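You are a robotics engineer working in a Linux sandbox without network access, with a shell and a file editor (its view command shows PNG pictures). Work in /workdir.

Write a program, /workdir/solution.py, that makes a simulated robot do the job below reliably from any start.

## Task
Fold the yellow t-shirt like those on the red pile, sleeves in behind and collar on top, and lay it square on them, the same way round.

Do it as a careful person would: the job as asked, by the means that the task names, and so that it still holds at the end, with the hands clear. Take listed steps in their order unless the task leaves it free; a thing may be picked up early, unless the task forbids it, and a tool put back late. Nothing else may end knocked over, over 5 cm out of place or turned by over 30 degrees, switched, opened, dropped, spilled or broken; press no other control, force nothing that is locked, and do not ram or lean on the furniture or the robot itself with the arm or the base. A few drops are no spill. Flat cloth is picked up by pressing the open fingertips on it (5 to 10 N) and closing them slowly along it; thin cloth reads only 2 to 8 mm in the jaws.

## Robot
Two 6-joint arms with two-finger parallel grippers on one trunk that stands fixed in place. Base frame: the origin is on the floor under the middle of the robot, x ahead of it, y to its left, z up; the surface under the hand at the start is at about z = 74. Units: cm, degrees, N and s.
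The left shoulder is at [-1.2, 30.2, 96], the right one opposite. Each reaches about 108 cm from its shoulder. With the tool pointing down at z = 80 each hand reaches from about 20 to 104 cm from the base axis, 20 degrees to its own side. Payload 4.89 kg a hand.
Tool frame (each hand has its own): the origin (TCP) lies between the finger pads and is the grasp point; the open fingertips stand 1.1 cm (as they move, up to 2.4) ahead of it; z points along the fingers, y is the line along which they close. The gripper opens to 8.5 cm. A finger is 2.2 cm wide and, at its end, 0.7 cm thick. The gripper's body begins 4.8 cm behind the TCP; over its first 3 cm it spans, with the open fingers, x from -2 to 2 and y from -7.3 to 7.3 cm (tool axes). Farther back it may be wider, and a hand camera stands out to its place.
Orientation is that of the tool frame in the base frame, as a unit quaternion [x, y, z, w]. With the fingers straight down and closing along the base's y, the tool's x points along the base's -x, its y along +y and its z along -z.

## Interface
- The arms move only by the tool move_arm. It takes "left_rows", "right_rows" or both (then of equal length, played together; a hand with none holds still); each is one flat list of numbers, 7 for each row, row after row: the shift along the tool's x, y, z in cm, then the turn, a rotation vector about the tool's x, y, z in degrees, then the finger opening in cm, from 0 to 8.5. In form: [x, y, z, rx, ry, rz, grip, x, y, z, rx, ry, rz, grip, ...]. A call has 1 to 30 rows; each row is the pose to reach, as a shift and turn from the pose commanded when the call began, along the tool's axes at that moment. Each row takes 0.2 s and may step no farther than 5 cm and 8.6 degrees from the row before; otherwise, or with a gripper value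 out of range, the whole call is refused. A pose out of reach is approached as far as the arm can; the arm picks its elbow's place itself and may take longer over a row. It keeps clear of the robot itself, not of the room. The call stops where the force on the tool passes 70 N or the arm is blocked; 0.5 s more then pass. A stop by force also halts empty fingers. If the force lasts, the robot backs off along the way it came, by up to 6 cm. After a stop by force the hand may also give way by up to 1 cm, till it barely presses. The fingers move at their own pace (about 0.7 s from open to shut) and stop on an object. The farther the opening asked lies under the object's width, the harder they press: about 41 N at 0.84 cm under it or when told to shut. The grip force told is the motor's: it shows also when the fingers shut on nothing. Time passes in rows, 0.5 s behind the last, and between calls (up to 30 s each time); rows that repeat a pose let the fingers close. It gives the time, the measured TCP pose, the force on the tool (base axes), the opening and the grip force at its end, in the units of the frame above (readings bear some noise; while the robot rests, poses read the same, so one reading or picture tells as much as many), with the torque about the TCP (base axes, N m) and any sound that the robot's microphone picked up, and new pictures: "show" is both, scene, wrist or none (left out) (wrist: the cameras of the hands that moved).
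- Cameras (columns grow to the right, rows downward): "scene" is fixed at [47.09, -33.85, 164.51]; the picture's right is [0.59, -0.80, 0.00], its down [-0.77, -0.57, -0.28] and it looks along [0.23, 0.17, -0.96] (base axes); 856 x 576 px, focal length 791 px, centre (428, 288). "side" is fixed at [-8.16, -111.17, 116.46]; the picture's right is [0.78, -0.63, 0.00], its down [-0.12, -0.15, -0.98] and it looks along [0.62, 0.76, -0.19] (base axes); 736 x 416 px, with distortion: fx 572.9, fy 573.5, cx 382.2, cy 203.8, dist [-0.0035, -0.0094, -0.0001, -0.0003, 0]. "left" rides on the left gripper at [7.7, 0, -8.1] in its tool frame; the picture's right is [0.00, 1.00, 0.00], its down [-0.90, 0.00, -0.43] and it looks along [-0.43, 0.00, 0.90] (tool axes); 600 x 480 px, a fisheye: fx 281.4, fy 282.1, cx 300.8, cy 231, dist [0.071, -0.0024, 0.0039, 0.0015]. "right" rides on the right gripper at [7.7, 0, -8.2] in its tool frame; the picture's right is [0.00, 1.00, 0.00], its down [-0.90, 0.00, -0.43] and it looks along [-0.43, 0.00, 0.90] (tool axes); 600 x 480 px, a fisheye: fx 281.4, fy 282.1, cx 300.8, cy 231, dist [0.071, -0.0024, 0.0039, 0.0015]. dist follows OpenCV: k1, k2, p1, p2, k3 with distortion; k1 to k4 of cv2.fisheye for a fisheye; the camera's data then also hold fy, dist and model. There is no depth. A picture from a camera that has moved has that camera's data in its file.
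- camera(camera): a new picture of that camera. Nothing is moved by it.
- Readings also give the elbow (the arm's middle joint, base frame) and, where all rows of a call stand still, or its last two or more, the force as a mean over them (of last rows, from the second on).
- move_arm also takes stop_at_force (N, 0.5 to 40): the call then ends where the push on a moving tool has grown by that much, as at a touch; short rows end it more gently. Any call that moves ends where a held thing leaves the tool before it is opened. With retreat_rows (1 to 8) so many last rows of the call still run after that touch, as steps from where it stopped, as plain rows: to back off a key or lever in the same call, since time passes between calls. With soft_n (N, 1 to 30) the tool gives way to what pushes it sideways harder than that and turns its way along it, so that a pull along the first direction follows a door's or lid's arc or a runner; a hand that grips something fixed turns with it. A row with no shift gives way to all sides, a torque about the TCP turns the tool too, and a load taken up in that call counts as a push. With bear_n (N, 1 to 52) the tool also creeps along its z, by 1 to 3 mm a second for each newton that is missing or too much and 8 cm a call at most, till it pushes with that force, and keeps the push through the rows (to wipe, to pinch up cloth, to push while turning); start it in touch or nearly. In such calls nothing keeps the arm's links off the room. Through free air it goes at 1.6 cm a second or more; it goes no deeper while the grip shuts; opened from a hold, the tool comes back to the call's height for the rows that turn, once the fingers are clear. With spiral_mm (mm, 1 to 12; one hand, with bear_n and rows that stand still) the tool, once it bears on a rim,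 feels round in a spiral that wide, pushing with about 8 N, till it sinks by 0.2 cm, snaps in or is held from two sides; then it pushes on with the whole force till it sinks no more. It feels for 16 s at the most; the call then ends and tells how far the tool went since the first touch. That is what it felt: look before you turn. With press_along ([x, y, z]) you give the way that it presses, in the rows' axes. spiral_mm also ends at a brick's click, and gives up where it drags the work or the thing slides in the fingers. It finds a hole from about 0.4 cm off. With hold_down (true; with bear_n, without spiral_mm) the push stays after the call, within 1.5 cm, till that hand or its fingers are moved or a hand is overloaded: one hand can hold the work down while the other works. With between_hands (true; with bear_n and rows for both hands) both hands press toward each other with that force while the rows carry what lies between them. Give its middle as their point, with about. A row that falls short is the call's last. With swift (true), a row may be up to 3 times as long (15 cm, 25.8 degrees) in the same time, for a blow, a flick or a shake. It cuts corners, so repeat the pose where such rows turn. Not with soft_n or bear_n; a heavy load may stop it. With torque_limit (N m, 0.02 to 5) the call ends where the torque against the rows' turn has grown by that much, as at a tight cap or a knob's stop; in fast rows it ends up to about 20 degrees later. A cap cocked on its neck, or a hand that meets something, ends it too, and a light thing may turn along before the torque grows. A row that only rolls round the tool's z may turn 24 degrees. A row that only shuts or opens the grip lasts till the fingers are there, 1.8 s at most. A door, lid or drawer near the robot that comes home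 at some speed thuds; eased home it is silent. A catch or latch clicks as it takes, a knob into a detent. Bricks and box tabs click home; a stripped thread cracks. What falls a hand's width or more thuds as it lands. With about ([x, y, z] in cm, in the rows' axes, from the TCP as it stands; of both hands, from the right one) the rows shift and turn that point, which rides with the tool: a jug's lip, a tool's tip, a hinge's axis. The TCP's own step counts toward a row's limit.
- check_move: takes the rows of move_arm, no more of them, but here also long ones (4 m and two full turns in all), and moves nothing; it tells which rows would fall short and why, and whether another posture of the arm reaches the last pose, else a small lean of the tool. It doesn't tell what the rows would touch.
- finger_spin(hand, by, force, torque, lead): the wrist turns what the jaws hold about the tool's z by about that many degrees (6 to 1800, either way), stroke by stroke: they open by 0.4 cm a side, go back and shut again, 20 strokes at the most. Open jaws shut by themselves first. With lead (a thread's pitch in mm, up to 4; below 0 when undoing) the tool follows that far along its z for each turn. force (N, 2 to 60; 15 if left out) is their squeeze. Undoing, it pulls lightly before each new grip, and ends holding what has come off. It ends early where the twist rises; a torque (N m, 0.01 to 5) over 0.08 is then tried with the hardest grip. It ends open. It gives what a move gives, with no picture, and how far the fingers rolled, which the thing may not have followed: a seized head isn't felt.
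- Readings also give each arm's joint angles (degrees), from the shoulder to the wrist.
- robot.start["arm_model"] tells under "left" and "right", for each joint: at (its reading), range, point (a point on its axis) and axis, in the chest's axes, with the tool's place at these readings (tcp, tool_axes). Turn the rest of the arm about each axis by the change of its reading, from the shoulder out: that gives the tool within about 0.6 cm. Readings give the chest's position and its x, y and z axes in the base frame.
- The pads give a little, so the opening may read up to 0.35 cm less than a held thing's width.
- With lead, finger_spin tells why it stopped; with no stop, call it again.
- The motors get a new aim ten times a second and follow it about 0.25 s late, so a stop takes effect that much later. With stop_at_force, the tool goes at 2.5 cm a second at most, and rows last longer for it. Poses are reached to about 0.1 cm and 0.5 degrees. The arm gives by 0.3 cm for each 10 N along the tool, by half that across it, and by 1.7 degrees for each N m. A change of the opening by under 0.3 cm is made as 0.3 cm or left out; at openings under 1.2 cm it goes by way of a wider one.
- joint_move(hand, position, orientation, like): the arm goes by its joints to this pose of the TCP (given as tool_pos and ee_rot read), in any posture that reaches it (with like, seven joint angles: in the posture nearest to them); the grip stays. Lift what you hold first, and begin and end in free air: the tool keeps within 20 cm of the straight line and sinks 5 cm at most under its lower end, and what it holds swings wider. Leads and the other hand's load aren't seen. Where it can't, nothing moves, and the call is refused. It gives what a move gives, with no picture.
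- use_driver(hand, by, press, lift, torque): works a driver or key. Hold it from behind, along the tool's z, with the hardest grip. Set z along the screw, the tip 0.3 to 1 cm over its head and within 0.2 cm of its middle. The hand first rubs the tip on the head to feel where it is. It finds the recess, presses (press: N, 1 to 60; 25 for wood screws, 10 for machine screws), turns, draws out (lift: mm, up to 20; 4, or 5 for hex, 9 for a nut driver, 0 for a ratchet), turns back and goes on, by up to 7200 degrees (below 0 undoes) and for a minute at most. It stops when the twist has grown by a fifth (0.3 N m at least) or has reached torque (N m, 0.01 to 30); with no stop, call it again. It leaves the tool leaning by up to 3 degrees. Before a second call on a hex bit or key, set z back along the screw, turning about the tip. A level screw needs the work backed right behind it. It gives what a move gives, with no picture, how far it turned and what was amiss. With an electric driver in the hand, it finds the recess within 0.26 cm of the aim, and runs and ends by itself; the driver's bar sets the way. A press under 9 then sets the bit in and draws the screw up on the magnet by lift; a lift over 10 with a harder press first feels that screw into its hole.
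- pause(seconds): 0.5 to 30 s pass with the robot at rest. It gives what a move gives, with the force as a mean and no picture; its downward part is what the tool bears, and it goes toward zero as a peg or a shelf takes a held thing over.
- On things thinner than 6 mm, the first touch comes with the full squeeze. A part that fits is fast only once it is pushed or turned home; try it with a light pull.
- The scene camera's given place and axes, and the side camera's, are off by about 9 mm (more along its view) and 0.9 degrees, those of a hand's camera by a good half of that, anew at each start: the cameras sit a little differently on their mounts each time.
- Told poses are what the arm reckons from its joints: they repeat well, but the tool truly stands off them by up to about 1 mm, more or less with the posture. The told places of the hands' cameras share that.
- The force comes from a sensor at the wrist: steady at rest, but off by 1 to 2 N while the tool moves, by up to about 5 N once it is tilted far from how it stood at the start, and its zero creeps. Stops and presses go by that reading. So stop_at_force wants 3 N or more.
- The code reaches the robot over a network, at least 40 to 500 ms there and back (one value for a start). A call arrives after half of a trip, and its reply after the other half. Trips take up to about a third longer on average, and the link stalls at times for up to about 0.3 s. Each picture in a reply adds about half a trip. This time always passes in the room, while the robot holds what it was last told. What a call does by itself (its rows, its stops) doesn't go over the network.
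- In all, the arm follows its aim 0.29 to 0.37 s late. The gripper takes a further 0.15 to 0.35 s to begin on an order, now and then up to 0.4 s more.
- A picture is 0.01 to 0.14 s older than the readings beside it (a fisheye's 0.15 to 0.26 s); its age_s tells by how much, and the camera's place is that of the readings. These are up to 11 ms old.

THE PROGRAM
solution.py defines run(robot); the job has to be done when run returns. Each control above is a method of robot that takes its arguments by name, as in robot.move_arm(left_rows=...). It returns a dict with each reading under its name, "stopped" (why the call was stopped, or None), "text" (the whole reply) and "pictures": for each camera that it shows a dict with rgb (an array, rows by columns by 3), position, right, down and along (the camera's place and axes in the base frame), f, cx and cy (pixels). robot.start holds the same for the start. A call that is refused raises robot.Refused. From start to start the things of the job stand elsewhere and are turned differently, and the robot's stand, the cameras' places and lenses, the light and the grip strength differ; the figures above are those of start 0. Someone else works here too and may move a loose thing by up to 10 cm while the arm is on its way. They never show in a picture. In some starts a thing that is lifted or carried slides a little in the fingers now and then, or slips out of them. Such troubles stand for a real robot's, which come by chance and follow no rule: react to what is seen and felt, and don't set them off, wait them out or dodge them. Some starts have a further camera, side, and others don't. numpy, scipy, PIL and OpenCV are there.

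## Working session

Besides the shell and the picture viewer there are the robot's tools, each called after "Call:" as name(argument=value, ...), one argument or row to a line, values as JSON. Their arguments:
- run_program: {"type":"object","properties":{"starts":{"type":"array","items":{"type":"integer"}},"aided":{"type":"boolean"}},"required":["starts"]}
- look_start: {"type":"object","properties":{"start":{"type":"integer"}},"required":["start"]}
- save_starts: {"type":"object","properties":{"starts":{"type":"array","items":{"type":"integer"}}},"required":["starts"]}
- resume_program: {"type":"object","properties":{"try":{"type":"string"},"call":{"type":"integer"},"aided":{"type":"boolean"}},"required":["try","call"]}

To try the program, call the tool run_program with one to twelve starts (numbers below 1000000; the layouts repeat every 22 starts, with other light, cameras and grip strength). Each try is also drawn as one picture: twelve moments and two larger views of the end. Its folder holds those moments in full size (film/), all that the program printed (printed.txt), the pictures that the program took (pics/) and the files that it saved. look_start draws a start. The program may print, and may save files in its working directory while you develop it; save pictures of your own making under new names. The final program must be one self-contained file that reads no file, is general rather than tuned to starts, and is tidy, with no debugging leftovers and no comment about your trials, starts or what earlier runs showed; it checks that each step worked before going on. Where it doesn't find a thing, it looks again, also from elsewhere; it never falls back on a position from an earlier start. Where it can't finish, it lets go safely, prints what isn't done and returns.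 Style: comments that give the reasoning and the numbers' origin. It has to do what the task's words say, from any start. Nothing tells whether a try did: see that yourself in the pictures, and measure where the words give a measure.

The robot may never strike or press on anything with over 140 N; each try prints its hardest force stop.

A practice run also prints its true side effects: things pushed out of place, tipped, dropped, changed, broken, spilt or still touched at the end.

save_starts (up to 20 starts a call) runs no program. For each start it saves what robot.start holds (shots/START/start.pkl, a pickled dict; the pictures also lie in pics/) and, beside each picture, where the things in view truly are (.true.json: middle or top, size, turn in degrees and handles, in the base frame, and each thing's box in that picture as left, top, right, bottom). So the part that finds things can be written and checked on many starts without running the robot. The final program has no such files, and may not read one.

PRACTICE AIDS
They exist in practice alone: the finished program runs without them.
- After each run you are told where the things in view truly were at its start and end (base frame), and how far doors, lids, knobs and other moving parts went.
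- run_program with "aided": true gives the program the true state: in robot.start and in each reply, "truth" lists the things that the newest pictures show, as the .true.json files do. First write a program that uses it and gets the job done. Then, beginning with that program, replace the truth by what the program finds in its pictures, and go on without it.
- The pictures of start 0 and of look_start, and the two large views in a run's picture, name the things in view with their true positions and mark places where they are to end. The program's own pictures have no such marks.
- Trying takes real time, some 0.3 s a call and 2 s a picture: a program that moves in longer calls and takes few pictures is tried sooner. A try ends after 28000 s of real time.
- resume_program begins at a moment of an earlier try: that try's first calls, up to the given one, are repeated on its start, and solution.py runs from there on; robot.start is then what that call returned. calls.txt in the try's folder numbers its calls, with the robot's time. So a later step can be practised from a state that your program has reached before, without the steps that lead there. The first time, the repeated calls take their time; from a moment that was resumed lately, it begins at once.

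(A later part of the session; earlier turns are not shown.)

```bash
cd /workdir; cat src/a_base.py
```

```text
import math

import cv2
import numpy as np
from scipy import ndimage
from scipy.spatial import cKDTree
from scipy.spatial.transform import Rotation

UP = np.array([0.0, 0.0, 1.0])
OPEN = 8.5          # the gripper's widest opening
TIP = 2.4           # shut fingertips stand this far ahead of the TCP
FINGER = 1.1        # half a finger's width
ROW_S = 0.2         # a row's duration


class Trouble(Exception):
    """A step did not work, but may be tried again."""


class Spoilt(Trouble):
    """The shirt isn't as the next step needs it, and has to be spread out anew."""


class Lost(Trouble):
    """There is no way to go on."""


def unit(x):
    x = np.asarray(x, float)
    return x / max(np.linalg.norm(x), 1e-9)


def norm(x):
    return float(np.linalg.norm(x))


def heading(degrees):
    a = math.radians(degrees)
    return np.array([math.cos(a), math.sin(a)])


def angle_of(d):
    return math.degrees(math.atan2(d[1], d[0]))


def left_of(d):
    return np.array([-d[1], d[0]])


def at(xy, z):
    return np.array([xy[0], xy[1], z], float)


def sides_of(axis):
    """The matrix that takes a point to (right of the axis, along it)."""
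    return np.column_stack([-left_of(axis), axis])


def leaning(tilt, toward):
    """The fingers' direction when they lean from straight down toward a heading."""
    t = math.radians(tilt)
    return at(unit(toward[:2]) * math.sin(t), -math.cos(t))


def through(*steps):
    """Steps, each a pose for every hand, regrouped as a path for every hand."""
    return {hand: [step[hand] for step in steps] for hand in steps[0]}


# ---------------------------------------------------------------- arms

class Arm:
    """One arm's geometry, in the working frame.

    A pose is 7 numbers: the TCP, the fingers' direction, and the roll of the
    last joint. Interpolating these never winds that joint past its stop.
    """

    ROLL_LIMIT = 168.0   # the joint stops at 175

    def __init__(self, name, model, chest, chest_axes):
        self.name = name
        point = np.array(model["point"]) @ chest_axes + chest
        axis = np.array(model["axis"]) @ chest_axes
        tcp = np.array(model["tcp"]) @ chest_axes + chest
        side = unit(axis[1])

        def in_plane(d):
            return norm(d - side * (d @ side))

        self.foot = self.base = point[0]
        self.upper = in_plane(point[3] - point[1])
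        self.fore = in_plane(point[4] - point[3])
        self.hand = abs((point[5] - tcp) @ unit(axis[6]))
        wrist = tcp + unit(point[6] - tcp) * self.hand
        self.link = in_plane(wrist - point[4])
        self.offset = float((wrist - point[0]) @ side)

    def chain(self, p, fingers):
        """The last link's direction, the forearm's end, and its distance from the shoulder."""
        wrist = p - fingers * self.hand
        d = wrist - self.base
        r = max(norm(d[:2]), abs(self.offset) + 1)
        ahead = heading(angle_of(d) - math.degrees(math.asin(self.offset / r)))
        side = at(left_of(ahead), 0)
        link = unit(np.cross(fingers, side))
        end = wrist - link * self.link - side * self.offset
        return link, end, norm(end - self.base)

    def spare(self, p, fingers):
        """How much farther the arm could stretch."""
        return self.upper + self.fore - self.chain(p, fingers)[2]

    def axes(self, pose):
        z = unit(pose[3:6])
        link = self.chain(pose[:3], z)[0]
        r = math.radians(pose[6])
        x = -(link * math.cos(r) + np.cross(link, z) * math.sin(r))
        return np.column_stack([x, np.cross(z, x), z])

    def roll(self, p, fingers, front):
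        """The roll that turns the hand's front (the side away from its camera) toward `front`."""
        link = self.chain(p, fingers)[0]
        return math.degrees(math.atan2(front @ np.cross(link, fingers), front @ link))

    def pose(self, p, fingers=-UP, front=None, near=None):
        """With `near`, the fingers may swap places: the roll nearest to it is taken."""
        p, fingers = np.asarray(p, float), unit(fingers)
        roll = 0.0 if front is None else self.roll(p, fingers, np.resize(np.r_[front, 0.0], 3))
        if near is not None:
            roll += 180 * round((near - roll) / 180)
            if abs(roll) > self.ROLL_LIMIT:
                roll -= math.copysign(180, roll)
        return np.r_[p, fingers, np.clip(roll, -self.ROLL_LIMIT, self.ROLL_LIMIT)]

    def within_reach(self, pose):
        """The pose, leaned about its fingertips as far as the arm needs to reach it."""
        tips, fingers = pose[:3] + TIP * unit(pose[3:6]), unit(pose[3:6])
        away = at(unit((tips - self.base)[:2]), 0)
        for _ in range(40):
            if self.spare(tips - TIP * fingers, fingers) > 1.0:
                break
            fingers = unit(fingers + 0.015 * away)
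        return np.r_[tips - TIP * fingers, fingers, pose[6]]


class Rig:
    """The robot, seen from a working frame that is later laid on the table's corner."""

    def __init__(self, robot):
        self.robot = robot
        self.now = robot.start
        chest, axes = np.array(self.now["chest position"]), np.array(self.now["chest axes"])
        self.arms = {h: Arm(h, robot.start["arm_model"][h], chest, axes) for h in ("left", "right")}
        self.left, self.right = self.arms["left"], self.arms["right"]
        self.grip = {h: OPEN if self.width(h) > 1.5 else 0.0 for h in self.arms}
        self.camera_shift = {h: np.zeros(3) for h in self.arms}   # in the tool's axes
        self.set_frame(np.zeros(3), np.eye(3))

    def set_frame(self, origin, axes):
        self.origin, self.frame = origin, axes
        for arm in self.arms.values():
            arm.base = (arm.foot - origin) @ axes

    def width(self, hand):
        return self.now[hand + "_grip_width"]

    def force(self, hand):
        return np.array(self.now[hand + "_ft_force"]) @ self.frame

    def tcp(self, hand):
        return (np.array(self.now[hand + "_tool_pos"]) - self.origin) @ self.frame

    def axes(self, hand):
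        return self.frame.T @ Rotation.from_quat(self.now[hand + "_ee_rot"]).as_matrix()

    def pose(self, hand):
        p, axes = self.tcp(hand), self.axes(hand)
        return np.r_[p, axes[:, 2], self.arms[hand].roll(p, axes[:, 2], -axes[:, 0])]

    def picture(self, hand):
        reply = self.now
        if hand not in (reply.get("pictures") or {}):
            reply = self.robot.camera(camera=hand)
        picture = Picture(reply["pictures"][hand], self.origin, self.frame)
        picture.place += self.axes(hand) @ self.camera_shift[hand]
        return picture

    def plan(self):
        return Plan(self)


class Plan:
    """A sequence of moves, sent in as few calls as possible."""

    def __init__(self, rig):
        self.rig = rig
        self.state = {h: np.r_[rig.pose(h), rig.grip[h]] for h in rig.arms}
        self.legs = []
        self.used = set()

    def pose(self, hand):
        return self.state[hand][:7].copy()

    def go(self, left=None, right=None, speed=22.0, ease=1, grip=None):
        """Pass through the poses, both hands in step.

        `ease` averages the path over so many rows. That rounds its corners, and
        over 6 rows (a hanging shirt's period of 1.3 s) it leaves no swing.
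        """
        ways = {h: np.atleast_2d(w) for h, w in (("left", left), ("right", right)) if w is not None}
        self.used |= set(ways)
        rows = {h: [s[:7]] for h, s in self.state.items()}
        for i in range(max(len(w) for w in ways.values())):
            goals = {h: ways[h][min(i, len(ways[h]) - 1)] if h in ways else rows[h][-1] for h in rows}
            count = max(self._count(h, rows[h][-1], goals[h], speed) for h in ways)
            for h in rows:
                rows[h] += list(np.linspace(rows[h][-1], goals[h], count + 1)[1:])
        leg = {}
        for h in rows:
            path = np.array([rows[h][0]] * (ease - 1) + rows[h][1:] + [rows[h][-1]] * (ease - 1))
            path = [path[i:i + ease].mean(0) for i in range(len(path) - ease + 1)]
            if h in ways:
                path = [self.rig.arms[h].within_reach(pose) for pose in path]
            opening = grip if grip is not None and h in ways else self.state[h][7]
            leg[h] = np.c_[path, np.full(len(path), opening)]
        return self._add(leg)

    def _count(self, hand, a, b, speed):
        """Rows needed to keep under the speed and under a row's limit of 5 cm and 8.6 degrees."""
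        arm = self.rig.arms[hand]
        turns = Rotation.from_matrix([arm.axes(x) for x in np.linspace(a, b, 9)])
        turn = 8 * np.degrees((turns[:-1].inv() * turns[1:]).magnitude()).max()
        return max(1, math.ceil(norm(b[:3] - a[:3]) / min(speed * ROW_S, 4.7)), math.ceil(turn / 7.8))

    def grip(self, **openings):
        """A row that only works the fingers lasts until they are there."""
        self.used |= set(openings)
        return self._add({h: np.r_[s[:7], openings.get(h, s[7])][None] for h, s in self.state.items()})

    def wait(self, rows):
        return self._add({h: np.tile(s, (rows, 1)) for h, s in self.state.items()})

    def _add(self, leg):
        self.legs.append(leg)
        self.state = {h: leg[h][-1] for h in leg}
        return self

    def run(self, look=False, **options):
        """Returns why the robot stopped early, or None."""
        calls = []
        for leg in self.legs:
            for i in range(0, len(leg["left"]), 30):
                part = {h: leg[h][i:i + 30] for h in leg}
                if calls and len(calls[-1]["left"]) + len(part["left"]) <= 30:
                    calls[-1] = {h: np.vstack([calls[-1][h], part[h]]) for h in part}
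                else:
                    calls.append(part)
        rig = self.rig
        for call in calls:
            arguments = dict(options, **{h + "_rows": self._rows(h, call[h]) for h in self.used})
            if look and call is calls[-1]:
                arguments["show"] = "wrist"
            rig.now = rig.robot.move_arm(**arguments)
            for h in self.used:
                rig.grip[h] = float(call[h][0 if rig.now["stopped"] else -1, 7])
            if rig.now["stopped"]:
                return rig.now["stopped"]
        return None

    def _rows(self, hand, path):
        """Rows from the measured pose; a step over the limit is cut short and made up by the next."""
        p, axes = self.rig.tcp(hand), self.rig.axes(hand)
        shift, turn, rows = np.zeros(3), Rotation.identity(), []
        for pose in path:
            step = (pose[:3] - p) @ axes - shift
            shift = shift + step * min(1.0, 4.95 / max(norm(step), 1e-9))
            goal = Rotation.from_matrix(axes.T @ self.rig.arms[hand].axes(pose))
            step = (turn.inv() * goal).as_rotvec(degrees=True)
            turn = turn * Rotation.from_rotvec(step * min(1.0, 8.3 / max(norm(step), 1e-9)), degrees=True)
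            rows += [*shift, *turn.as_rotvec(degrees=True), pose[7]]
        return [round(float(x), 3) for x in rows]


# ---------------------------------------------------------------- pictures

class Picture:
    """A hand camera's picture, with the camera's place in the working frame."""

    def __init__(self, data, origin, frame):
        self.rgb = np.ascontiguousarray(data["rgb"], np.uint8)
        self.place = (np.array(data["position"]) - origin) @ frame
        self.axes = frame.T @ np.column_stack([data["right"], data["down"], data["along"]])
        self.focal = np.array([data["f"], data.get("fy", data["f"])])
        self.centre = np.array([data["cx"], data["cy"]])
        self.theta = np.linspace(0, 1.5, 301)
        self.radius = self.theta * np.polyval([*np.array(data["dist"])[::-1], 1], self.theta ** 2)

    def pixels(self, points):
        d = (points - self.place) @ self.axes
        r = np.hypot(d[..., 0], d[..., 1]) + 1e-9
        scale = np.interp(np.arctan2(r, d[..., 2]), self.theta, self.radius) / r
        return d[..., :2] * scale[..., None] * self.focal + self.centre

    def rays(self, pixels):
        d = (np.asarray(pixels, float) - self.centre) / self.focal
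        r = np.hypot(d[..., 0], d[..., 1]) + 1e-9
        theta = np.interp(r, self.radius, self.theta)
        return np.concatenate([d * (np.sin(theta) / r)[..., None], np.cos(theta)[..., None]], -1) @ self.axes.T

    def clear(self):
        """Pixels inside the lens's circle that the open fingers don't cover."""
        rows, cols = np.indices(self.rgb.shape[:2])
        x, y = (cols - self.centre[0]) / self.focal[0], (rows - self.centre[1]) / self.focal[1]
        # The open fingertips show 0.2 to 0.3 rad under the centre and 0.37 rad to each side.
        return (np.hypot(x, y) < 1.15) & ((y < 0.16) | ((abs(x) < 0.3) & (y < 0.55)))


def disc(radius):
    size = 2 * int(round(radius)) + 1
    return cv2.getStructuringElement(cv2.MORPH_ELLIPSE, (size, size))


def opened(mask, radius):
    return cv2.morphologyEx(mask.astype(np.uint8), cv2.MORPH_OPEN, disc(radius)) > 0


def closed(mask, radius):
    return cv2.morphologyEx(mask.astype(np.uint8), cv2.MORPH_CLOSE, disc(radius)) > 0


def largest(mask):
    labels, count = ndimage.label(mask)
    if count == 0:
        return mask
    return labels == 1 + np.argmax(np.bincount(labels.ravel())[1:])


class TopView:
    """A picture redrawn as seen from straight above, true to scale at one height.

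    Colours are told by log(red/green) and log(blue/green), less the table's,
    which takes out shade and the camera's cast. The shirt then reads
    (0.3, -0.8), the pile (0.8, 0), wood (0.3, -0.2) and the wall (0.1, 0.05).
    """

    STEP = 0.25   # between an outline's points

    def __init__(self, picture, low, high, z=0.0, scale=5.0):
        self.low, self.scale = np.array(low, float), scale
        cols, rows = np.ceil((np.array(high) - self.low) * scale).astype(int)
        self.grid = self.points(np.stack(np.meshgrid(np.arange(cols), np.arange(rows)), -1))
        source = picture.pixels(np.dstack([self.grid, np.full((rows, cols), z)])).astype(np.float32)
        self.rgb = cv2.remap(picture.rgb, source, None, cv2.INTER_CUBIC)
        self.seen = cv2.remap(picture.clear().astype(np.uint8), source, None, cv2.INTER_NEAREST) > 0
        r, g, b = cv2.split(np.log(cv2.GaussianBlur(self.rgb.astype(np.float32), (0, 0), 0.8) + 2))
        self.redness, self.blueness = r - g, b - g
        coloured = opened(self.seen & ((self.redness > 0.5) | (self.blueness < -0.65)), scale / 2)
        table = self.seen & (self.redness < 0.1) & (self.blueness > -0.35)
        table &= ndimage.distance_transform_edt(~coloured) < 10 * scale
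        if table.any():
            self.redness -= np.median(self.redness[table])
            self.blueness -= np.median(self.blueness[table])

    def points(self, cells):
        return self.low + np.asarray(cells, float) / self.scale

    def cells(self, points):
        return (np.asarray(points, float) - self.low) * self.scale

    def sample(self, image, points):
        cells = self.cells(points)
        return ndimage.map_coordinates(np.asarray(image, np.float32), [cells[..., 1], cells[..., 0]], order=1)

    def area(self, mask):
        return mask.sum() / self.scale ** 2

    def outline(self, mask):
        """A patch's outline as evenly spaced, lightly smoothed points, anticlockwise."""
        if self.area(mask) < 8:
            raise Trouble("the cloth isn't in the picture")
        contour = max(cv2.findContours(mask.astype(np.uint8), cv2.RETR_EXTERNAL, cv2.CHAIN_APPROX_NONE)[0], key=len)
        ring = self.points(contour[::1 if cv2.contourArea(contour, True) > 0 else -1, 0])
        return spaced(ndimage.gaussian_filter1d(ring, 1.0, axis=0, mode="wrap"), self.STEP)

    def yellow(self):
        return self.seen & (self.blueness < -0.42) & (self.redness < 0.62)

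    def red(self):
        return self.seen & (self.redness > 0.45) & (self.blueness > -0.3)

    def bare(self):
        """The table's own colour; the hands are as grey, but far darker."""
        grey = self.seen & (abs(self.redness) < 0.12) & (abs(self.blueness) < 0.2)
        return grey & (self.rgb[..., 1] > 0.55 * np.median(self.rgb[grey, 1])) if grey.any() else grey

    def shirt(self):
        """The shirt, with its print."""
        return ndimage.binary_fill_holes(largest(opened(self.yellow(), 1)))

    def pile(self):
        """The largest patch of plain red; a checked pattern doesn't outlast the opening."""
        return largest(opened(self.red(), 1.5 * self.scale))
```

```bash
cd /workdir; cat src/b_shapes.py
```

```text
# ---------------------------------------------------------------- shapes

def find_table(picture, height):
    """The table's corner next to the shirt, and the direction along its near edge (base frame).

    The top is greener than the floor and the wall; both edges are found as
    the straight lines over which that steps up most.
    """
    view = TopView(picture, picture.place[:2] - 90, picture.place[:2] + 90, height, 2.0)
    shirt, pile = view.shirt(), view.pile()
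    if view.area(shirt) < 60 or view.area(pile) < 100:
        return None
    middle = view.grid[shirt].mean(0)
    plain = view.seen & ~ndimage.binary_dilation(shirt | pile, iterations=3)
    green = np.clip(-0.75 * view.redness - 0.25 * view.blueness, -0.12, 0.02)
    offsets = np.arange(-55, 0, 0.5)

    def edge(inward, span):
        points = middle + offsets[:, None, None] * inward + span[None, :, None] * left_of(inward)
        values, valid = view.sample(green, points), view.sample(plain, points) > 0.99
        steps = np.where(valid[6:] & valid[:-6], values[6:] - values[:-6], 0).mean(1)
        steps = ndimage.gaussian_filter1d(steps, 2)
        return steps.max(), offsets[3 + steps.argmax()]

    ahead = angle_of(middle)
    _, angle = max((edge(heading(a), np.arange(-70, 15))[0], a) for a in ahead + np.arange(-60, 30, 1.0))
    inward = heading(angle)
    along = -left_of(inward)
    near_step, near = edge(inward, np.arange(-40, 15))
    end_step, end = edge(along, np.arange(near + 3, near + 45))
    if min(near_step, end_step) < 0.012:
        return None
    return middle + near * inward + end * along, along


def near_edge(view, x):
    """The table's near edge beside x, where the working frame only has it to about 1 cm."""
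    green = np.clip(-0.75 * view.redness - 0.25 * view.blueness, -0.12, 0.02)
    plain = view.seen & ~ndimage.binary_dilation(view.shirt(), iterations=int(view.scale))
    ys = np.arange(-3, 3, 0.1)
    points = np.dstack(np.meshgrid(x + np.arange(-20, 20.0), ys))
    values, valid = view.sample(green, points), view.sample(plain, points) > 0.99
    steps = np.where(valid[10:] & valid[:-10], values[10:] - values[:-10], 0).mean(1)
    return ys[5 + ndimage.gaussian_filter1d(steps, 3).argmax()]


def spaced(polygon, step):
    """Evenly spaced points round a closed polygon."""
    ring = np.vstack([polygon, polygon[:1]])
    run = np.r_[0, np.cumsum(np.linalg.norm(np.diff(ring, axis=0), axis=1))]
    return np.column_stack([np.interp(np.arange(0, run[-1], step), run, ring[:, k]) for k in (0, 1)])


class Tip:
    """A corner of an outline: its place, the way it points, and how far it turns (degrees)."""

    def __init__(self, place, out, turn):
        self.place, self.out, self.turn = place, out, turn


def find_tips(ring, least=35):
    """Corners, judged over 3 cm of the outline to each side."""
    count = int(3.0 / TopView.STEP)
    before, after = ring - np.roll(ring, count, 0), np.roll(ring, -count, 0) - ring
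    turn = np.degrees(np.arctan2(before[:, 0] * after[:, 1] - before[:, 1] * after[:, 0], (before * after).sum(1)))
    peaks = (turn == ndimage.maximum_filter1d(turn, 2 * count + 1, mode="wrap")) & (turn > least)
    return [Tip(ring[i], unit(unit(before[i]) - unit(after[i])), turn[i]) for i in np.flatnonzero(peaks)]


def triangulate(first, second, point):
    """Where a tip truly is that the first picture shows over a point of the table: where both agree."""
    patch = np.dstack([*np.meshgrid(*[np.linspace(-0.7, 0.7, 15)] * 2), np.zeros((15, 15))])
    logs = [np.log(cv2.GaussianBlur(p.rgb.astype(np.float32), (0, 0), 1.0) + 2) for p in (first, second)]
    bluenesses = [image[..., 2] - image[..., 1] for image in logs]

    def mismatch(place):
        a, b = (cv2.remap(image, p.pixels(place + patch).astype(np.float32), None, cv2.INTER_LINEAR)
                for image, p in zip(bluenesses, (first, second)))
        return (a - b).var()

    ray = (first.place - at(point, 0)) / first.place[2]
    return min((at(point, 0) + z * ray for z in np.arange(-1.0, 9.0, 0.1)), key=mismatch)


class Layout:
    """The shirt's pattern fitted to its outline, lying open with the collar away from the robot.

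    Its own coordinates are x to the right of the middle line and y up from the
    hem. Only the named sides (-1 left, 1 right) are fitted; the other is folded in.
    """

    # Half of the outline, from the middle of the hem round to the neck, measured on the flat shirt.
    HALF = np.array([(0, 0), (16, 0), (17.3, 28.5), (19.8, 28.5), (25.6, 35.7), (14.8, 43.5), (6.4, 46), (5.3, 47.2), (0, 45.8)])
    HEM, ARMPIT, CUFF, COLLAR = HALF[[1, 2, 4, 7]]
    INSIDE = np.array([-1.2, 1.7])   # from the hem corner to where both fingers have cloth under them

    def __init__(self, view, sides=(-1, 1)):
        mask = view.shirt()
        ring = view.outline(mask)
        pattern = spaced(np.vstack([self.HALF, self.HALF[-2:0:-1] * (-1, 1)]), 0.5)
        pattern = pattern[np.any([side * pattern[:, 0] > -self.COLLAR[0] for side in sides], axis=0)]
        body = abs(pattern[:, 0]) <= self.ARMPIT[0]
        # Sleeves lie as they fall, while the collar has to end in the middle.
        trust = np.where(body, np.where(pattern[:, 1] > self.HALF[-1, 1] - 0.5, 5.0, 1.0), 0.1)
        tree = cKDTree(ring)
        self.axis, self.origin = heading(90), ring.mean(0) - pattern.mean(0)
        for reach in np.geomspace(8, 1, 60):
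            gaps, nearest = tree.query(self.place(pattern))
            weights = trust / (1 + (gaps / reach) ** 2)   # a rumpled stretch shouldn't pull the fit
            a, b = (np.average(p, 0, weights) for p in (pattern, ring[nearest]))
            m = (pattern - a).T @ ((ring[nearest] - b) * weights[:, None])
            self.axis = left_of(unit([m[0, 0] + m[1, 1], m[0, 1] - m[1, 0]]))
            self.origin = b - sides_of(self.axis) @ a
        self.ring = (ring - self.origin) @ sides_of(self.axis)
        self.area = view.area(mask)
        top = pattern[:, 1] > self.HALF[5, 1]
        self.top_misfit = np.percentile(gaps[top], 92)
        self.misfits = {side: np.percentile(gaps[body & ~top & (side * pattern[:, 0] > 0)], 92) for side in sides}
        self.sleeves = {side: self.edge(side, self.CUFF[1], 8) for side in sides}
        # The print, which is on the front, covers about 40 cm2.
        self.face_up = view.area(mask & ~view.yellow()) > 10

    def fits(self, side, allowance):
        """Whether a side's body follows the pattern so closely, with its sleeve out."""
        return self.misfits[side] < allowance and self.sleeves[side] > 20

    def place(self, points):
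        return self.origin + np.asarray(points) @ sides_of(self.axis).T

    def edge(self, side, y, span=1.5):
        """How far the outline reaches to one side, about the height y."""
        return (side * self.ring[abs(self.ring[:, 1] - y) < span, 0]).max(initial=0.0)

    def holds(self, side):
        """Where to pinch a side: just inside its hem corner and its cuff's outer corner."""
        low, high = (self.ring[(self.ring[:, 1] > self.ARMPIT[1] / 2) == upper] for upper in (False, True))
        hem = low[np.argmax(low @ (side, -1))] + self.INSIDE * (side, 1)
        cuff = high[np.argmax(high @ (side, 0.15))] + (-1.4 * side, -0.2)
        return {"left": hem, "right": cuff}


class Box:
    """A rectangle fitted to an outline's four sides; `axis` points along its length, to the collar."""

    def __init__(self, ring, axis):
        for _ in range(3):
            local = ring @ sides_of(axis)
            low, high = np.percentile(local, [3, 97], axis=0)
            local -= (low + high) / 2
            # Corners are rounded, so each side is judged by its middle 70 %.
            inner = abs(local) < 0.35 * (high - low)
            flanks = [np.polyfit(*local[(side * local[:, 0] > 0) & inner[:, 1]].T[::-1], 1) for side in (-1, 1)]
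            # The fold's edge is nearly straight; the collar's end is taken at the collar's points.
            ends = np.median(local[(local[:, 1] < 0) & inner[:, 0], 1]), np.percentile(local[inner[:, 0], 1], 95)
            self.centre = sides_of(axis) @ ((low + high) / 2 + ((flanks[0][1] + flanks[1][1]) / 2, sum(ends) / 2))
            self.width, self.length = flanks[1][1] - flanks[0][1], ends[1] - ends[0]
            axis = unit(sides_of(axis) @ ((flanks[0][0] + flanks[1][0]) / 2, 1))
        self.axis, self.ring = axis, ring

    def point(self, across, along):
        """A place in the box, given in halves of its width and length."""
        return self.centre + sides_of(self.axis) @ (across * self.width / 2, along * self.length / 2)

    def corners(self):
        return np.array([self.point(*c) for c in ((-1, -1), (1, -1), (1, 1), (-1, 1))])

    def beyond(self, points):
        """How far points lie outside the box (below 0: inside)."""
        return (abs((points - self.centre) @ sides_of(self.axis)) - (self.width / 2, self.length / 2)).max(-1)

    def follow(self, view):
        """Shift and turn the box to where it holds most red and least bare table; hidden parts don't count."""
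        evidence = view.red().astype(np.float32) - view.bare()
        cells = np.arange(-17 * view.scale, 17 * view.scale + 1) / view.scale
        around, axis = self.centre + np.dstack(np.meshgrid(cells, cells)), self.axis
        fits = []
        for turn in sorted(range(-30, 31, 3), key=abs):
            self.axis = heading(angle_of(axis) + turn)
            score = cv2.filter2D(evidence, -1, (self.beyond(around) < 0).astype(np.float32), borderType=cv2.BORDER_CONSTANT)
            if turn == 0:
                # A move must win by a strip 1.2 cm wide, which is more than this oblique view errs by.
                fits.append((view.sample(score, self.centre[None])[0] + 1.2 * self.length * view.scale ** 2, self.centre, axis))
            fits.append((score.max(), view.grid.reshape(-1, 2)[score.argmax()], self.axis))
        log("follow", np.array([f[0] for f in fits[:4]]) / view.scale ** 2, fits[1][1] - self.centre)  # DEV
        _, self.centre, self.axis = max(fits, key=lambda fit: fit[0])


def collar_end(view, mask):
    """The direction from a folded shirt's middle to its collar, whose seams show as fine dark lines."""
    centre, _, turn = cv2.minAreaRect(view.outline(mask).astype(np.float32))
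    light = np.log(cv2.GaussianBlur(view.rgb[..., 0].astype(np.float32), (0, 0), 0.12 * view.scale) + 2)
    seams = cv2.morphologyEx(light, cv2.MORPH_BLACKHAT, disc(0.7 * view.scale))
    inner = ndimage.distance_transform_edt(mask) > 1.6 * view.scale

    def score(way):
        patch = inner & (np.linalg.norm(view.grid - centre - 9 * way, axis=2) < 6)
        return np.mean(seams[patch] ** 2) if patch.any() else 0.0

    return max((heading(turn + a) for a in (0, 90, 180, 270)), key=score)
```

```bash
cd /workdir; cat src/d_hands.py
```

```text
# ---------------------------------------------------------------- hands at the table

class Hands:
    """Looking at the table and pinching cloth on it, in the table's frame.

    x runs along the near edge from the corner by the wall, y into the table,
    z up from its top. A hand is placed by its shut fingertips.
    """

    TABLE = 74.0      # the robot's data give the table's height roughly; it is then felt
    PRESS = 0.38      # the arm gives 0.3 cm per 10 N: about 5 N with open fingers, 12 N shut
    PINCH = 4.0       # this opening gathers a pleat 2 cm high, which fills the pads
    CLEAR = 4.5       # from a pinch to the pile: the open finger's outside, at the pile's height
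    HOLDING = 0.12    # empty jaws read under 0.05 cm, two layers of the shirt 0.2 or more
    # Corners of the gripper's body and of its camera, in the tool's frame.
    HULL = np.array([(x, s * y, z) for s in (-1, 1) for x, y, z in
                     ((2, 7.3, -5), (-2, 7.3, -5), (-4.5, 4.5, -12), (10.5, 2.5, -8))])

    def __init__(self, robot):
        self.rig = Rig(robot)
        self.arms = self.rig.arms
        self.pile, self.pile_top = None, 4.0   # a guess, until the top has been felt

    def room(self, hand, pose, other=None):
        """What is left of the arm's reach, and of its way to the wall, its own base and the other wrist."""
        arm, p, fingers = self.arms[hand], pose[:3], pose[3:6]
        wrist = p - fingers * arm.hand
        room = min(arm.spare(p, fingers) - 1.5, p[0] + (self.HULL @ arm.axes(pose)[0]).min(),
                   norm((wrist - arm.base)[:2]) - 29.0)   # the arm refuses to fold up closer than 28 cm
        if hand == "left":
            # The forearm, about 5.5 cm thick to each side, runs one wrist offset nearer the wall than the hand.
            room = min(room, wrist[0] - abs(arm.offset) - 5.5)
        if other is not None:
            room = min(room, norm(wrist - other[:3] + other[3:6] * arm.hand) - 17.0)
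        return room

    def first_with_room(self, hand, poses, other=None):
        options = []
        for pose in poses:
            options.append((self.room(hand, pose, other), pose))
            if options[-1][0] >= 0:
                break
        return max(options, key=lambda option: option[0])[1]

    def pose(self, hand, xy, z, front=heading(90), level=False, other=None):
        """The fingertips' lowest point at (xy, z), the jaws closing across `front`.

        Where the arm needs it the hand leans away from the shoulder or toward the
        wall; with `level` only in the plane of `front`, so both fingertips touch alike.
        """
        arm, front = self.arms[hand], unit(front)
        away = np.asarray(xy) - arm.base[:2]
        turns = (0, 30, 60, 90) if hand == "left" else (0, 30, 180)
        ways = [front * np.sign(front @ away)] if level else [heading(angle_of(away) + a) for a in turns]

        def leaned(tilt, toward):
            fingers = leaning(tilt, toward)
            return arm.pose(at(xy, z + FINGER * math.sin(math.radians(tilt))) - TIP * fingers, fingers, front)

        return self.first_with_room(hand, (leaned(t, way) for t in range(0, 70, 3) for way in ways), other)

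    def poses(self, level=False, **spots):
        """Poses for spots (xy, z, front); the right wrist makes way for the left."""
        poses = {}
        for hand in sorted(spots):
            poses[hand] = self.pose(hand, *spots[hand], level=level, other=poses.get("left"))
        return poses

    def front_for(self, hand, xy, wish, either=True):
        """The front nearest to the wish with which the hand can pinch at xy.

        Leaning by over 36 degrees would bring the hand's camera down on the table.
        """
        def cost(front):
            pose = self.pose(hand, xy, 0, front, level=True)
            tilt = math.degrees(math.acos(min(1.0, -pose[5])))
            short = max(0.0, -self.room(hand, pose))
            off = math.degrees(math.acos(min(1.0, abs(front @ unit(wish)))))
            return off + 0.6 * tilt + 10 * max(0.0, tilt - 36) + 100 * short + 0.05 * abs(pose[6])

        angles = np.r_[np.arange(-60, 61, 10), np.arange(120, 241, 10) if either else []]
        return min((heading(angle_of(wish) + a) for a in angles), key=cost)

    def tips(self, hand):
        return self.rig.tcp(hand) + TIP * self.rig.axes(hand)[:, 2]

    def front(self, hand):
        return -self.rig.axes(hand)[:2, 0]

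    def holds(self, hand):
        return self.rig.grip[hand] == 0 and self.rig.width(hand) > self.HOLDING

    def go(self, **move):
        return self.rig.plan().go(**move)

    def run(self, plan, look=False, **options):
        """Carry out a plan; raises Trouble unless the hands arrive with what they held."""
        held = [h for h in self.arms if self.holds(h)]
        stopped = plan.run(look, **options)
        note(self.rig, stopped, plan)  # DEV
        for hand in held:
            if self.rig.grip[hand] == 0 and not self.holds(hand):
                raise Trouble(f"the shirt slipped from the {hand} hand")
        if stopped and "stop_at_force" not in options:
            raise Trouble(stopped)
        if not stopped and max(norm(plan.state[h][:3] - self.rig.tcp(h)) for h in plan.used) > 2.5:
            raise Trouble("an arm fell short of its aim")
        return stopped

    def parked(self):
        """The left hand off the table, and farther from the wall than its forearm reaches."""
        return self.pose("left", (36, -26), 26)

    def view(self, hand, centre=(48, 28), span=(52, 36), z=0.3, scale=5.0):
        view = TopView(self.rig.picture(hand), np.subtract(centre, span), np.add(centre, span), z, scale)
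        show(view)  # DEV
        return view

    def look_at(self, xy, z, front=heading(90), **others):
        """Take a picture with the right hand's open fingers over xy."""
        self.run(self.go(right=self.pose("right", xy, z, front), grip=OPEN, ease=2, **others).wait(1), look=True)

    def look(self):
        """The whole working area; from 50 cm up the camera sees 60 cm between the picture's top and the fingers."""
        for xy in ((35, 26), (65, 22)):
            self.look_at(xy, 50, left=self.parked())
            view = self.view("right")
            if view.area(view.shirt()) > 60:
                return view
        raise Lost("the yellow shirt is nowhere on the table")

    def feel(self, xy, z):
        """The height of the surface at xy, found with a light touch within 3 cm of z."""
        self.run(self.go(right=[self.pose("right", xy, z + 12), self.pose("right", xy, z + 3)], grip=0.0, ease=2).wait(1))
        touched = self.run(self.go(right=self.pose("right", xy, z - 3), speed=2), stop_at_force=3.5)
        height = self.tips("right")[2]
        self.run(self.go(right=self.pose("right", xy, z + 10)))
        if not touched:
            raise Lost("the fingers met nothing where the pictures show a surface")
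        return height

    def find_table(self):
        """Lay the working frame on the table's corner, looking from 65 cm above it."""
        rig = self.rig
        for bearing, distance in ((-3, 54), (-30, 54), (-15, 40), (-55, 50)):
            xy = rig.right.base[:2] + distance * heading(bearing)
            self.run(self.go(right=rig.right.pose(at(xy, self.TABLE + 56), front=heading(bearing - 42))).wait(1), look=True)
            found = find_table(rig.picture("right"), self.TABLE)
            if found:
                corner, along = found
                rig.set_frame(at(corner, self.TABLE), np.column_stack([at(along, 0), at(left_of(along), 0), UP]))
                return
        raise Lost("no table with a yellow shirt and a red pile was found")

    def survey(self):
        """Find the table and the pile, feel their heights, and correct the right camera's given place."""
        rig = self.rig
        self.find_table()
        first, view = rig.picture("right"), self.view("right", (60, 28), (64, 36))
        free = ndimage.distance_transform_edt(view.bare()) * (abs(view.grid - (40, 28)) < 18).all(2)
        pile = view.grid[view.pile()].mean(0)
        self.run(self.go(left=self.parked(), right=self.pose("right", (40, 28), 30)))
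        rig.set_frame(rig.origin + UP * self.feel(view.grid.reshape(-1, 2)[free.argmax()], 0), rig.frame)

        # From one spot, facing two opposite ways, the camera's mounting error shifts the pile opposite ways.
        places = []
        for front in (heading(180), heading(0)):
            self.look_at(pile + 7.7 * front, 34, front)
            view = self.view("right", pile, 30, self.pile_top - 1)
            places.append(view.grid[view.pile()].mean(0))
        error = (places[0] - places[1]) / 2
        if norm(error) < 2:
            rig.camera_shift["right"] = at(error, 0) @ rig.axes("right")
        log("table", rig.origin, "camera", error, places)  # DEV
        self.pile_top = self.feel(np.mean(places, 0), self.pile_top)
        self.measure_pile(np.mean(places, 0))

    def measure_pile(self, xy):
        """Look straight down on the pile, whose rounded edges lie 1 cm under its top."""
        for _ in range(3):
            self.look_at(xy + (0, 6), self.pile_top + 24)
            view = self.view("right", xy, 28, self.pile_top - 1, 8.0)
            mask = view.pile()
            self.pile = Box(view.outline(mask), collar_end(view, mask))
            log("pile", self.pile_top, self.pile.centre, angle_of(self.pile.axis), self.pile.width, self.pile.length)  # DEV
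            if norm(self.pile.centre - xy) < 4:
                return
            xy = self.pile.centre
        raise Trouble("the pile couldn't be measured")

    def close_tip(self, hand, tip):
        """A tip that was seen from afar, found again in the hand's newest picture."""
        view = self.view(hand, tip.place, 16, 1.0, 8.0)
        inside = ndimage.binary_erosion(view.seen, iterations=4)
        tips = [t for t in find_tips(view.outline(view.shirt()))
                if t.out @ tip.out > 0.4 and view.sample(inside, t.place[None])[0] > 0.9]
        if not tips:
            raise Trouble("a corner of the shirt is no longer where it was")
        return max(tips, key=lambda t: 0.5 * (t.place - tip.place) @ tip.out - norm(t.place - tip.place))

    def pinch(self, opening=PINCH, **spots):
        """Press the open fingertips on the cloth and shut them along it; spots are (xy, front)."""
        def poses(z):
            return self.poses(True, **{h: (xy, z, front) for h, (xy, front) in spots.items()})

        self.run(self.rig.plan().go(**through(poses(10), poses(3)), grip=opening, ease=2)
                 .go(**poses(-self.PRESS), speed=7).wait(1).grip(**dict.fromkeys(spots, 0.0)))
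        missed = [h for h in spots if not self.holds(h)]
        if missed:
            self.run(self.rig.plan().grip(**dict.fromkeys(spots, opening)).go(**poses(10)))
            raise Trouble(f"the {missed[0]} hand caught no cloth")

    def release(self, *hands, sweep=np.zeros(2), **rises):
        """Open just enough to free the pleat, and rise clear of it; a low sweep first rolls it out flat."""
        def moved(share, up):
            return self.poses(**{h: (self.tips(h)[:2] + share * sweep, self.tips(h)[2] + (up or share * rises.get(h, 4.0)),
                                     self.front(h)) for h in hands})

        self.run(self.rig.plan().grip(**dict.fromkeys(hands, 2.5)).go(**through(moved(1, 0), moved(1.2, 8)), speed=15))

    def let_go(self):
        """Free both hands. What one still holds is drawn out over the table, so that its corners show."""
        holding = [h for h in self.arms if self.holds(h)]
        others = [h for h in self.arms if h not in holding[-1:]]
        self.release(*others)
        if holding:
            hand = holding[-1]
            away = {"left": self.parked()} if hand == "right" else {"right": self.pose("right", (75, 25), 40)}
            here = self.tips(hand)
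            path = [self.pose(hand, here[:2], max(here[2], 25), self.front(hand)), self.pose(hand, (42, 21), 54),
                    self.pose(hand, (34, 17), 28), self.pose(hand, (18, 10), 3)]
            self.run(self.go(**{hand: path}, **away, ease=4))
            self.release(hand)
```

```bash
cd /workdir; cat src/e_spread.py
```

```text
# ---------------------------------------------------------------- spreading

class Spreader(Hands):
    """Turns a heap into a shirt that lies flat on its face, hem toward the robot.

    Hung from any point, the shirt's lowest point is a corner. Hung from a cuff,
    that is the far hem corner; hung from both, it is the other cuff, which
    shares a side seam with that hem corner. Held by this pair the shirt hangs
    flat, and is laid down like a tablecloth.
    """

    DIAGONAL = norm(Layout.CUFF + Layout.HEM)
    # The ways of the hem corner and the cuff in laying the shirt down, 35.5 cm apart, which leaves
    # the seam just slack. They begin as high as the shirt hangs and end by the wall, so the far side
    # is dragged straight over the last 5 cm. Drawing back toward the robot unfolds the collar.
    LAYING = [((44, 12, 49), (50, 46.5, 57)), ((50, 14, 47), (60, 48, 54)), ((47, 13, 35), (53, 47.5, 42)),
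              ((36, 10.5, 21), (38, 45.5, 27)), ((24, 8, 9), (22, 43, 12)), ((17, 7, 4), (12, 42, 5)),
              ((12.5, 6, 2.5), (5.2, 41, 2.5))]

    def spread(self):
        """Returns the layout, once the shirt lies smooth and face down."""
        for laid in range(8):
            view = self.look()
            layout = Layout(view)
            log("layout", layout.origin, angle_of(layout.axis), layout.top_misfit, layout.misfits, layout.sleeves, layout.face_up, view.area(view.shirt()))  # DEV
            # A smooth shirt fits its pattern to about 1 cm. The far side may be rumpled: folding draws it out.
            smooth = layout.top_misfit < 1.35 + 0.05 * laid and layout.fits(-1, 2.8) and layout.fits(1, 4.0)
            # Taking the far side turns the shirt over; by the wall the hands must lean, and pinch less neatly.
            sides = [side for side in (1, -1) if self.can_take(layout, side)]
            if len(sides) == 2 and smooth and not layout.face_up and layout.axis[1] > 0.97:
                return layout
            if sides:
                self.pinch_side(layout, sides[0])
            else:
                self.take_from_heap(view)
            self.lay_out()
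        raise Trouble("the shirt wouldn't lie flat")

    def can_take(self, layout, side):
        """Whether two thirds of the shirt lie open, with a side's two corners a seam apart and within reach."""
        hem, cuff = layout.place(list(layout.holds(side).values()))
        return layout.area > 1130 and 0.5 < hem[1] < 17 and 29 < norm(cuff - hem) < 41 and layout.sleeves[side] > 19

    def pinch_side(self, layout, side, opening=Hands.PINCH):
        spots = {h: layout.place(spot) for h, spot in layout.holds(side).items()}
        spots["left"] += layout.axis * max(0.0, 1.8 - spots["left"][1])   # the fingers must land on the table
        for xy in spots.values():
            xy += side * left_of(layout.axis) * max(0.0, self.CLEAR - self.pile.beyond(xy))
        spots = {h: (xy, self.front_for(h, xy, layout.axis, either=False)) for h, xy in spots.items()}
        self.pinch(opening, **spots)
        return spots

    def take_from_heap(self, view):
        """Ends with a hem corner in the left hand and the cuff of the same side in the right."""
        tip = self.lowest_tip(view)
        for _ in range(4):
            self.pick(tip)
            tip, length = self.trail()
            if length < self.DIAGONAL - 6:
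                # That wasn't a corner, but the trailing one is.
                self.run(self.go(right=self.pose("right", (42, 40), 6), left=self.parked(), ease=2))
                self.release("right")
                continue
            spot = tip.place - 1.1 * tip.out
            self.pinch(left=(spot, self.front_for("left", spot, heading(np.clip(angle_of(-tip.out), 65, 115)), False)))
            tip, along = self.third_corner(length)
            if along < length / 2:
                # Closing across the cuff's edge, and turning back from there, leaves the sleeve untwisted.
                self.pinch(right=(tip.place - 1.6 * tip.out, heading(angle_of(tip.out) + 55)))
                return
            # The cuff hung nearer the right hand, which so had the hem: begin again from this cuff.
            self.run(self.go(left=self.pose("left", (18, 6), 4)))
            self.release("left")
        raise Trouble("no two corners of the shirt were found")

    def free_tips(self, view):
        """Tips where the hand has room beside the wall, the table's edge and the pile."""
        return [t for t in find_tips(view.outline(view.shirt()))
                if t.place[0] > 7 and t.place[1] > 2 and self.pile.beyond(t.place) > self.CLEAR]

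    def lowest_tip(self, view):
        """The heap's likeliest corner: the sharpest of those that lie flat, as a fold's open end does not."""
        ring = view.outline(view.shirt())
        middle = np.maximum(ring.mean(0), (20, 8))
        pictures = []
        for aside in (-8, 8):
            self.look_at(middle + (aside, 3), np.clip(1.2 * np.ptp(ring[:, 1]), 26, 50))
            pictures.append(self.rig.picture("right"))
        near = TopView(pictures[1], middle - 40, middle + 40, 0.0, 8.0)
        show(near)  # DEV
        tips = sorted(self.free_tips(near), key=lambda t: -t.turn)[:5]
        if not tips:
            raise Trouble("the shirt shows no corner")
        places = np.array([triangulate(pictures[1], pictures[0], tip.place) for tip in tips])
        log("tips", [(p, round(t.turn)) for t, p in zip(tips, places)])  # DEV
        best = np.argmax(places[:, 2] < np.median(places[:, 2]) + 1.2)
        return Tip(places[best, :2], tips[best].out, tips[best].turn)

    def pick(self, tip):
        """Pinch a tip with the right hand, after a last close look in case the shirt has moved."""
        front = self.front_for("right", tip.place, tip.out)
        self.look_at(tip.place + 2 * tip.out + 2 * front, 16, front, left=self.parked())
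        tip = self.close_tip("right", tip)
        spot = tip.place - 1.1 * tip.out
        self.pinch(right=(spot, self.front_for("right", spot, front, either=False)))

    def trail(self):
        """Hang the shirt from the right hand and draw it out; returns the trailing corner and its distance."""
        here = self.tips("right")[:2]
        # The corner ends within the left hand's reach, and the shirt passes to the left of the pile.
        start, way = np.array([23.0, 4.0]), heading(60)
        middle = np.array([32.0, 18.0])   # should the shirt slip, it falls well inside the table
        high = self.DIAGONAL + 8
        self.run(self.go(right=[self.pose("right", here, 12, self.front("right")),
                                self.pose("right", (here + middle) / 2, 40, heading(150)),
                                self.pose("right", middle, high - 3, heading(150)),
                                self.pose("right", start, high, heading(150))], ease=6))
        # The lower end is set down first, and then dragged some 12 cm, which straightens the shirt.
        self.run(self.go(right=[self.pose("right", start, high - 15, heading(150)),
                                self.pose("right", start + 12 * way, 38, heading(150)),
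                                self.pose("right", start + 36 * way, 25, heading(120)),
                                self.pose("right", start + (self.DIAGONAL + 5) * way, 17)],
                         left=[self.parked(), self.parked(), self.pose("left", start + (7, -12), 28),
                               self.pose("left", start + (6, 2), 24)], ease=3).wait(1), look=True)
        view = self.view("left", start + 15 * way, 28)
        ring = view.outline(view.shirt())
        tip = min(find_tips(ring), key=lambda t: t.place @ way)
        length = norm(self.tips("right") - at(tip.place, 0))
        log("trail", tip.place, tip.out, tip.turn, length)  # DEV
        return tip, length

    def third_corner(self, length):
        """Hang the shirt from its diagonal and lay it toward the wall, the lowest corner trailing.

        The right hand lets go. Returns that corner, and how far along the diagonal it hung.
        """
        way = heading(80)

        def both(x, z):
            left = np.array([x, 1.0])
            return self.poses(left=(left, z), right=(left + (length - 1) * way, z, heading(100)))

        self.run(self.go(**through(both(34, 22), both(37, 42)), ease=4).wait(1))
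        self.run(self.go(**through(both(31, 32), both(16, 14)), ease=3).grip(right=OPEN))
        self.look_at((44, 26), 34)
        view = self.view("right")
        tip = min(find_tips(view.outline(view.shirt())), key=lambda t: t.place @ left_of(way))
        along = (tip.place - self.tips("left")[:2]) @ way
        log("third", tip.place, tip.out, tip.turn, along)  # DEV
        return tip, along

    def lay_out(self):
        """Hang the shirt from the held side, and lay it down toward the wall."""
        middle = (self.tips("left")[0] + self.LAYING[0][0][0]) / 2
        lifted = self.poses(left=((middle, 7), 28), right=((middle + 6, 38), 34, heading(60)))
        steps = [self.poses(left=(hem[:2], hem[2]), right=(cuff[:2], cuff[2], heading(95))) for hem, cuff in self.LAYING]
        self.run(self.go(**through(lifted, *steps[:2]), ease=5).wait(2))
        self.run(self.go(**through(*steps[2:]), ease=3))
        self.release("left", "right")
```

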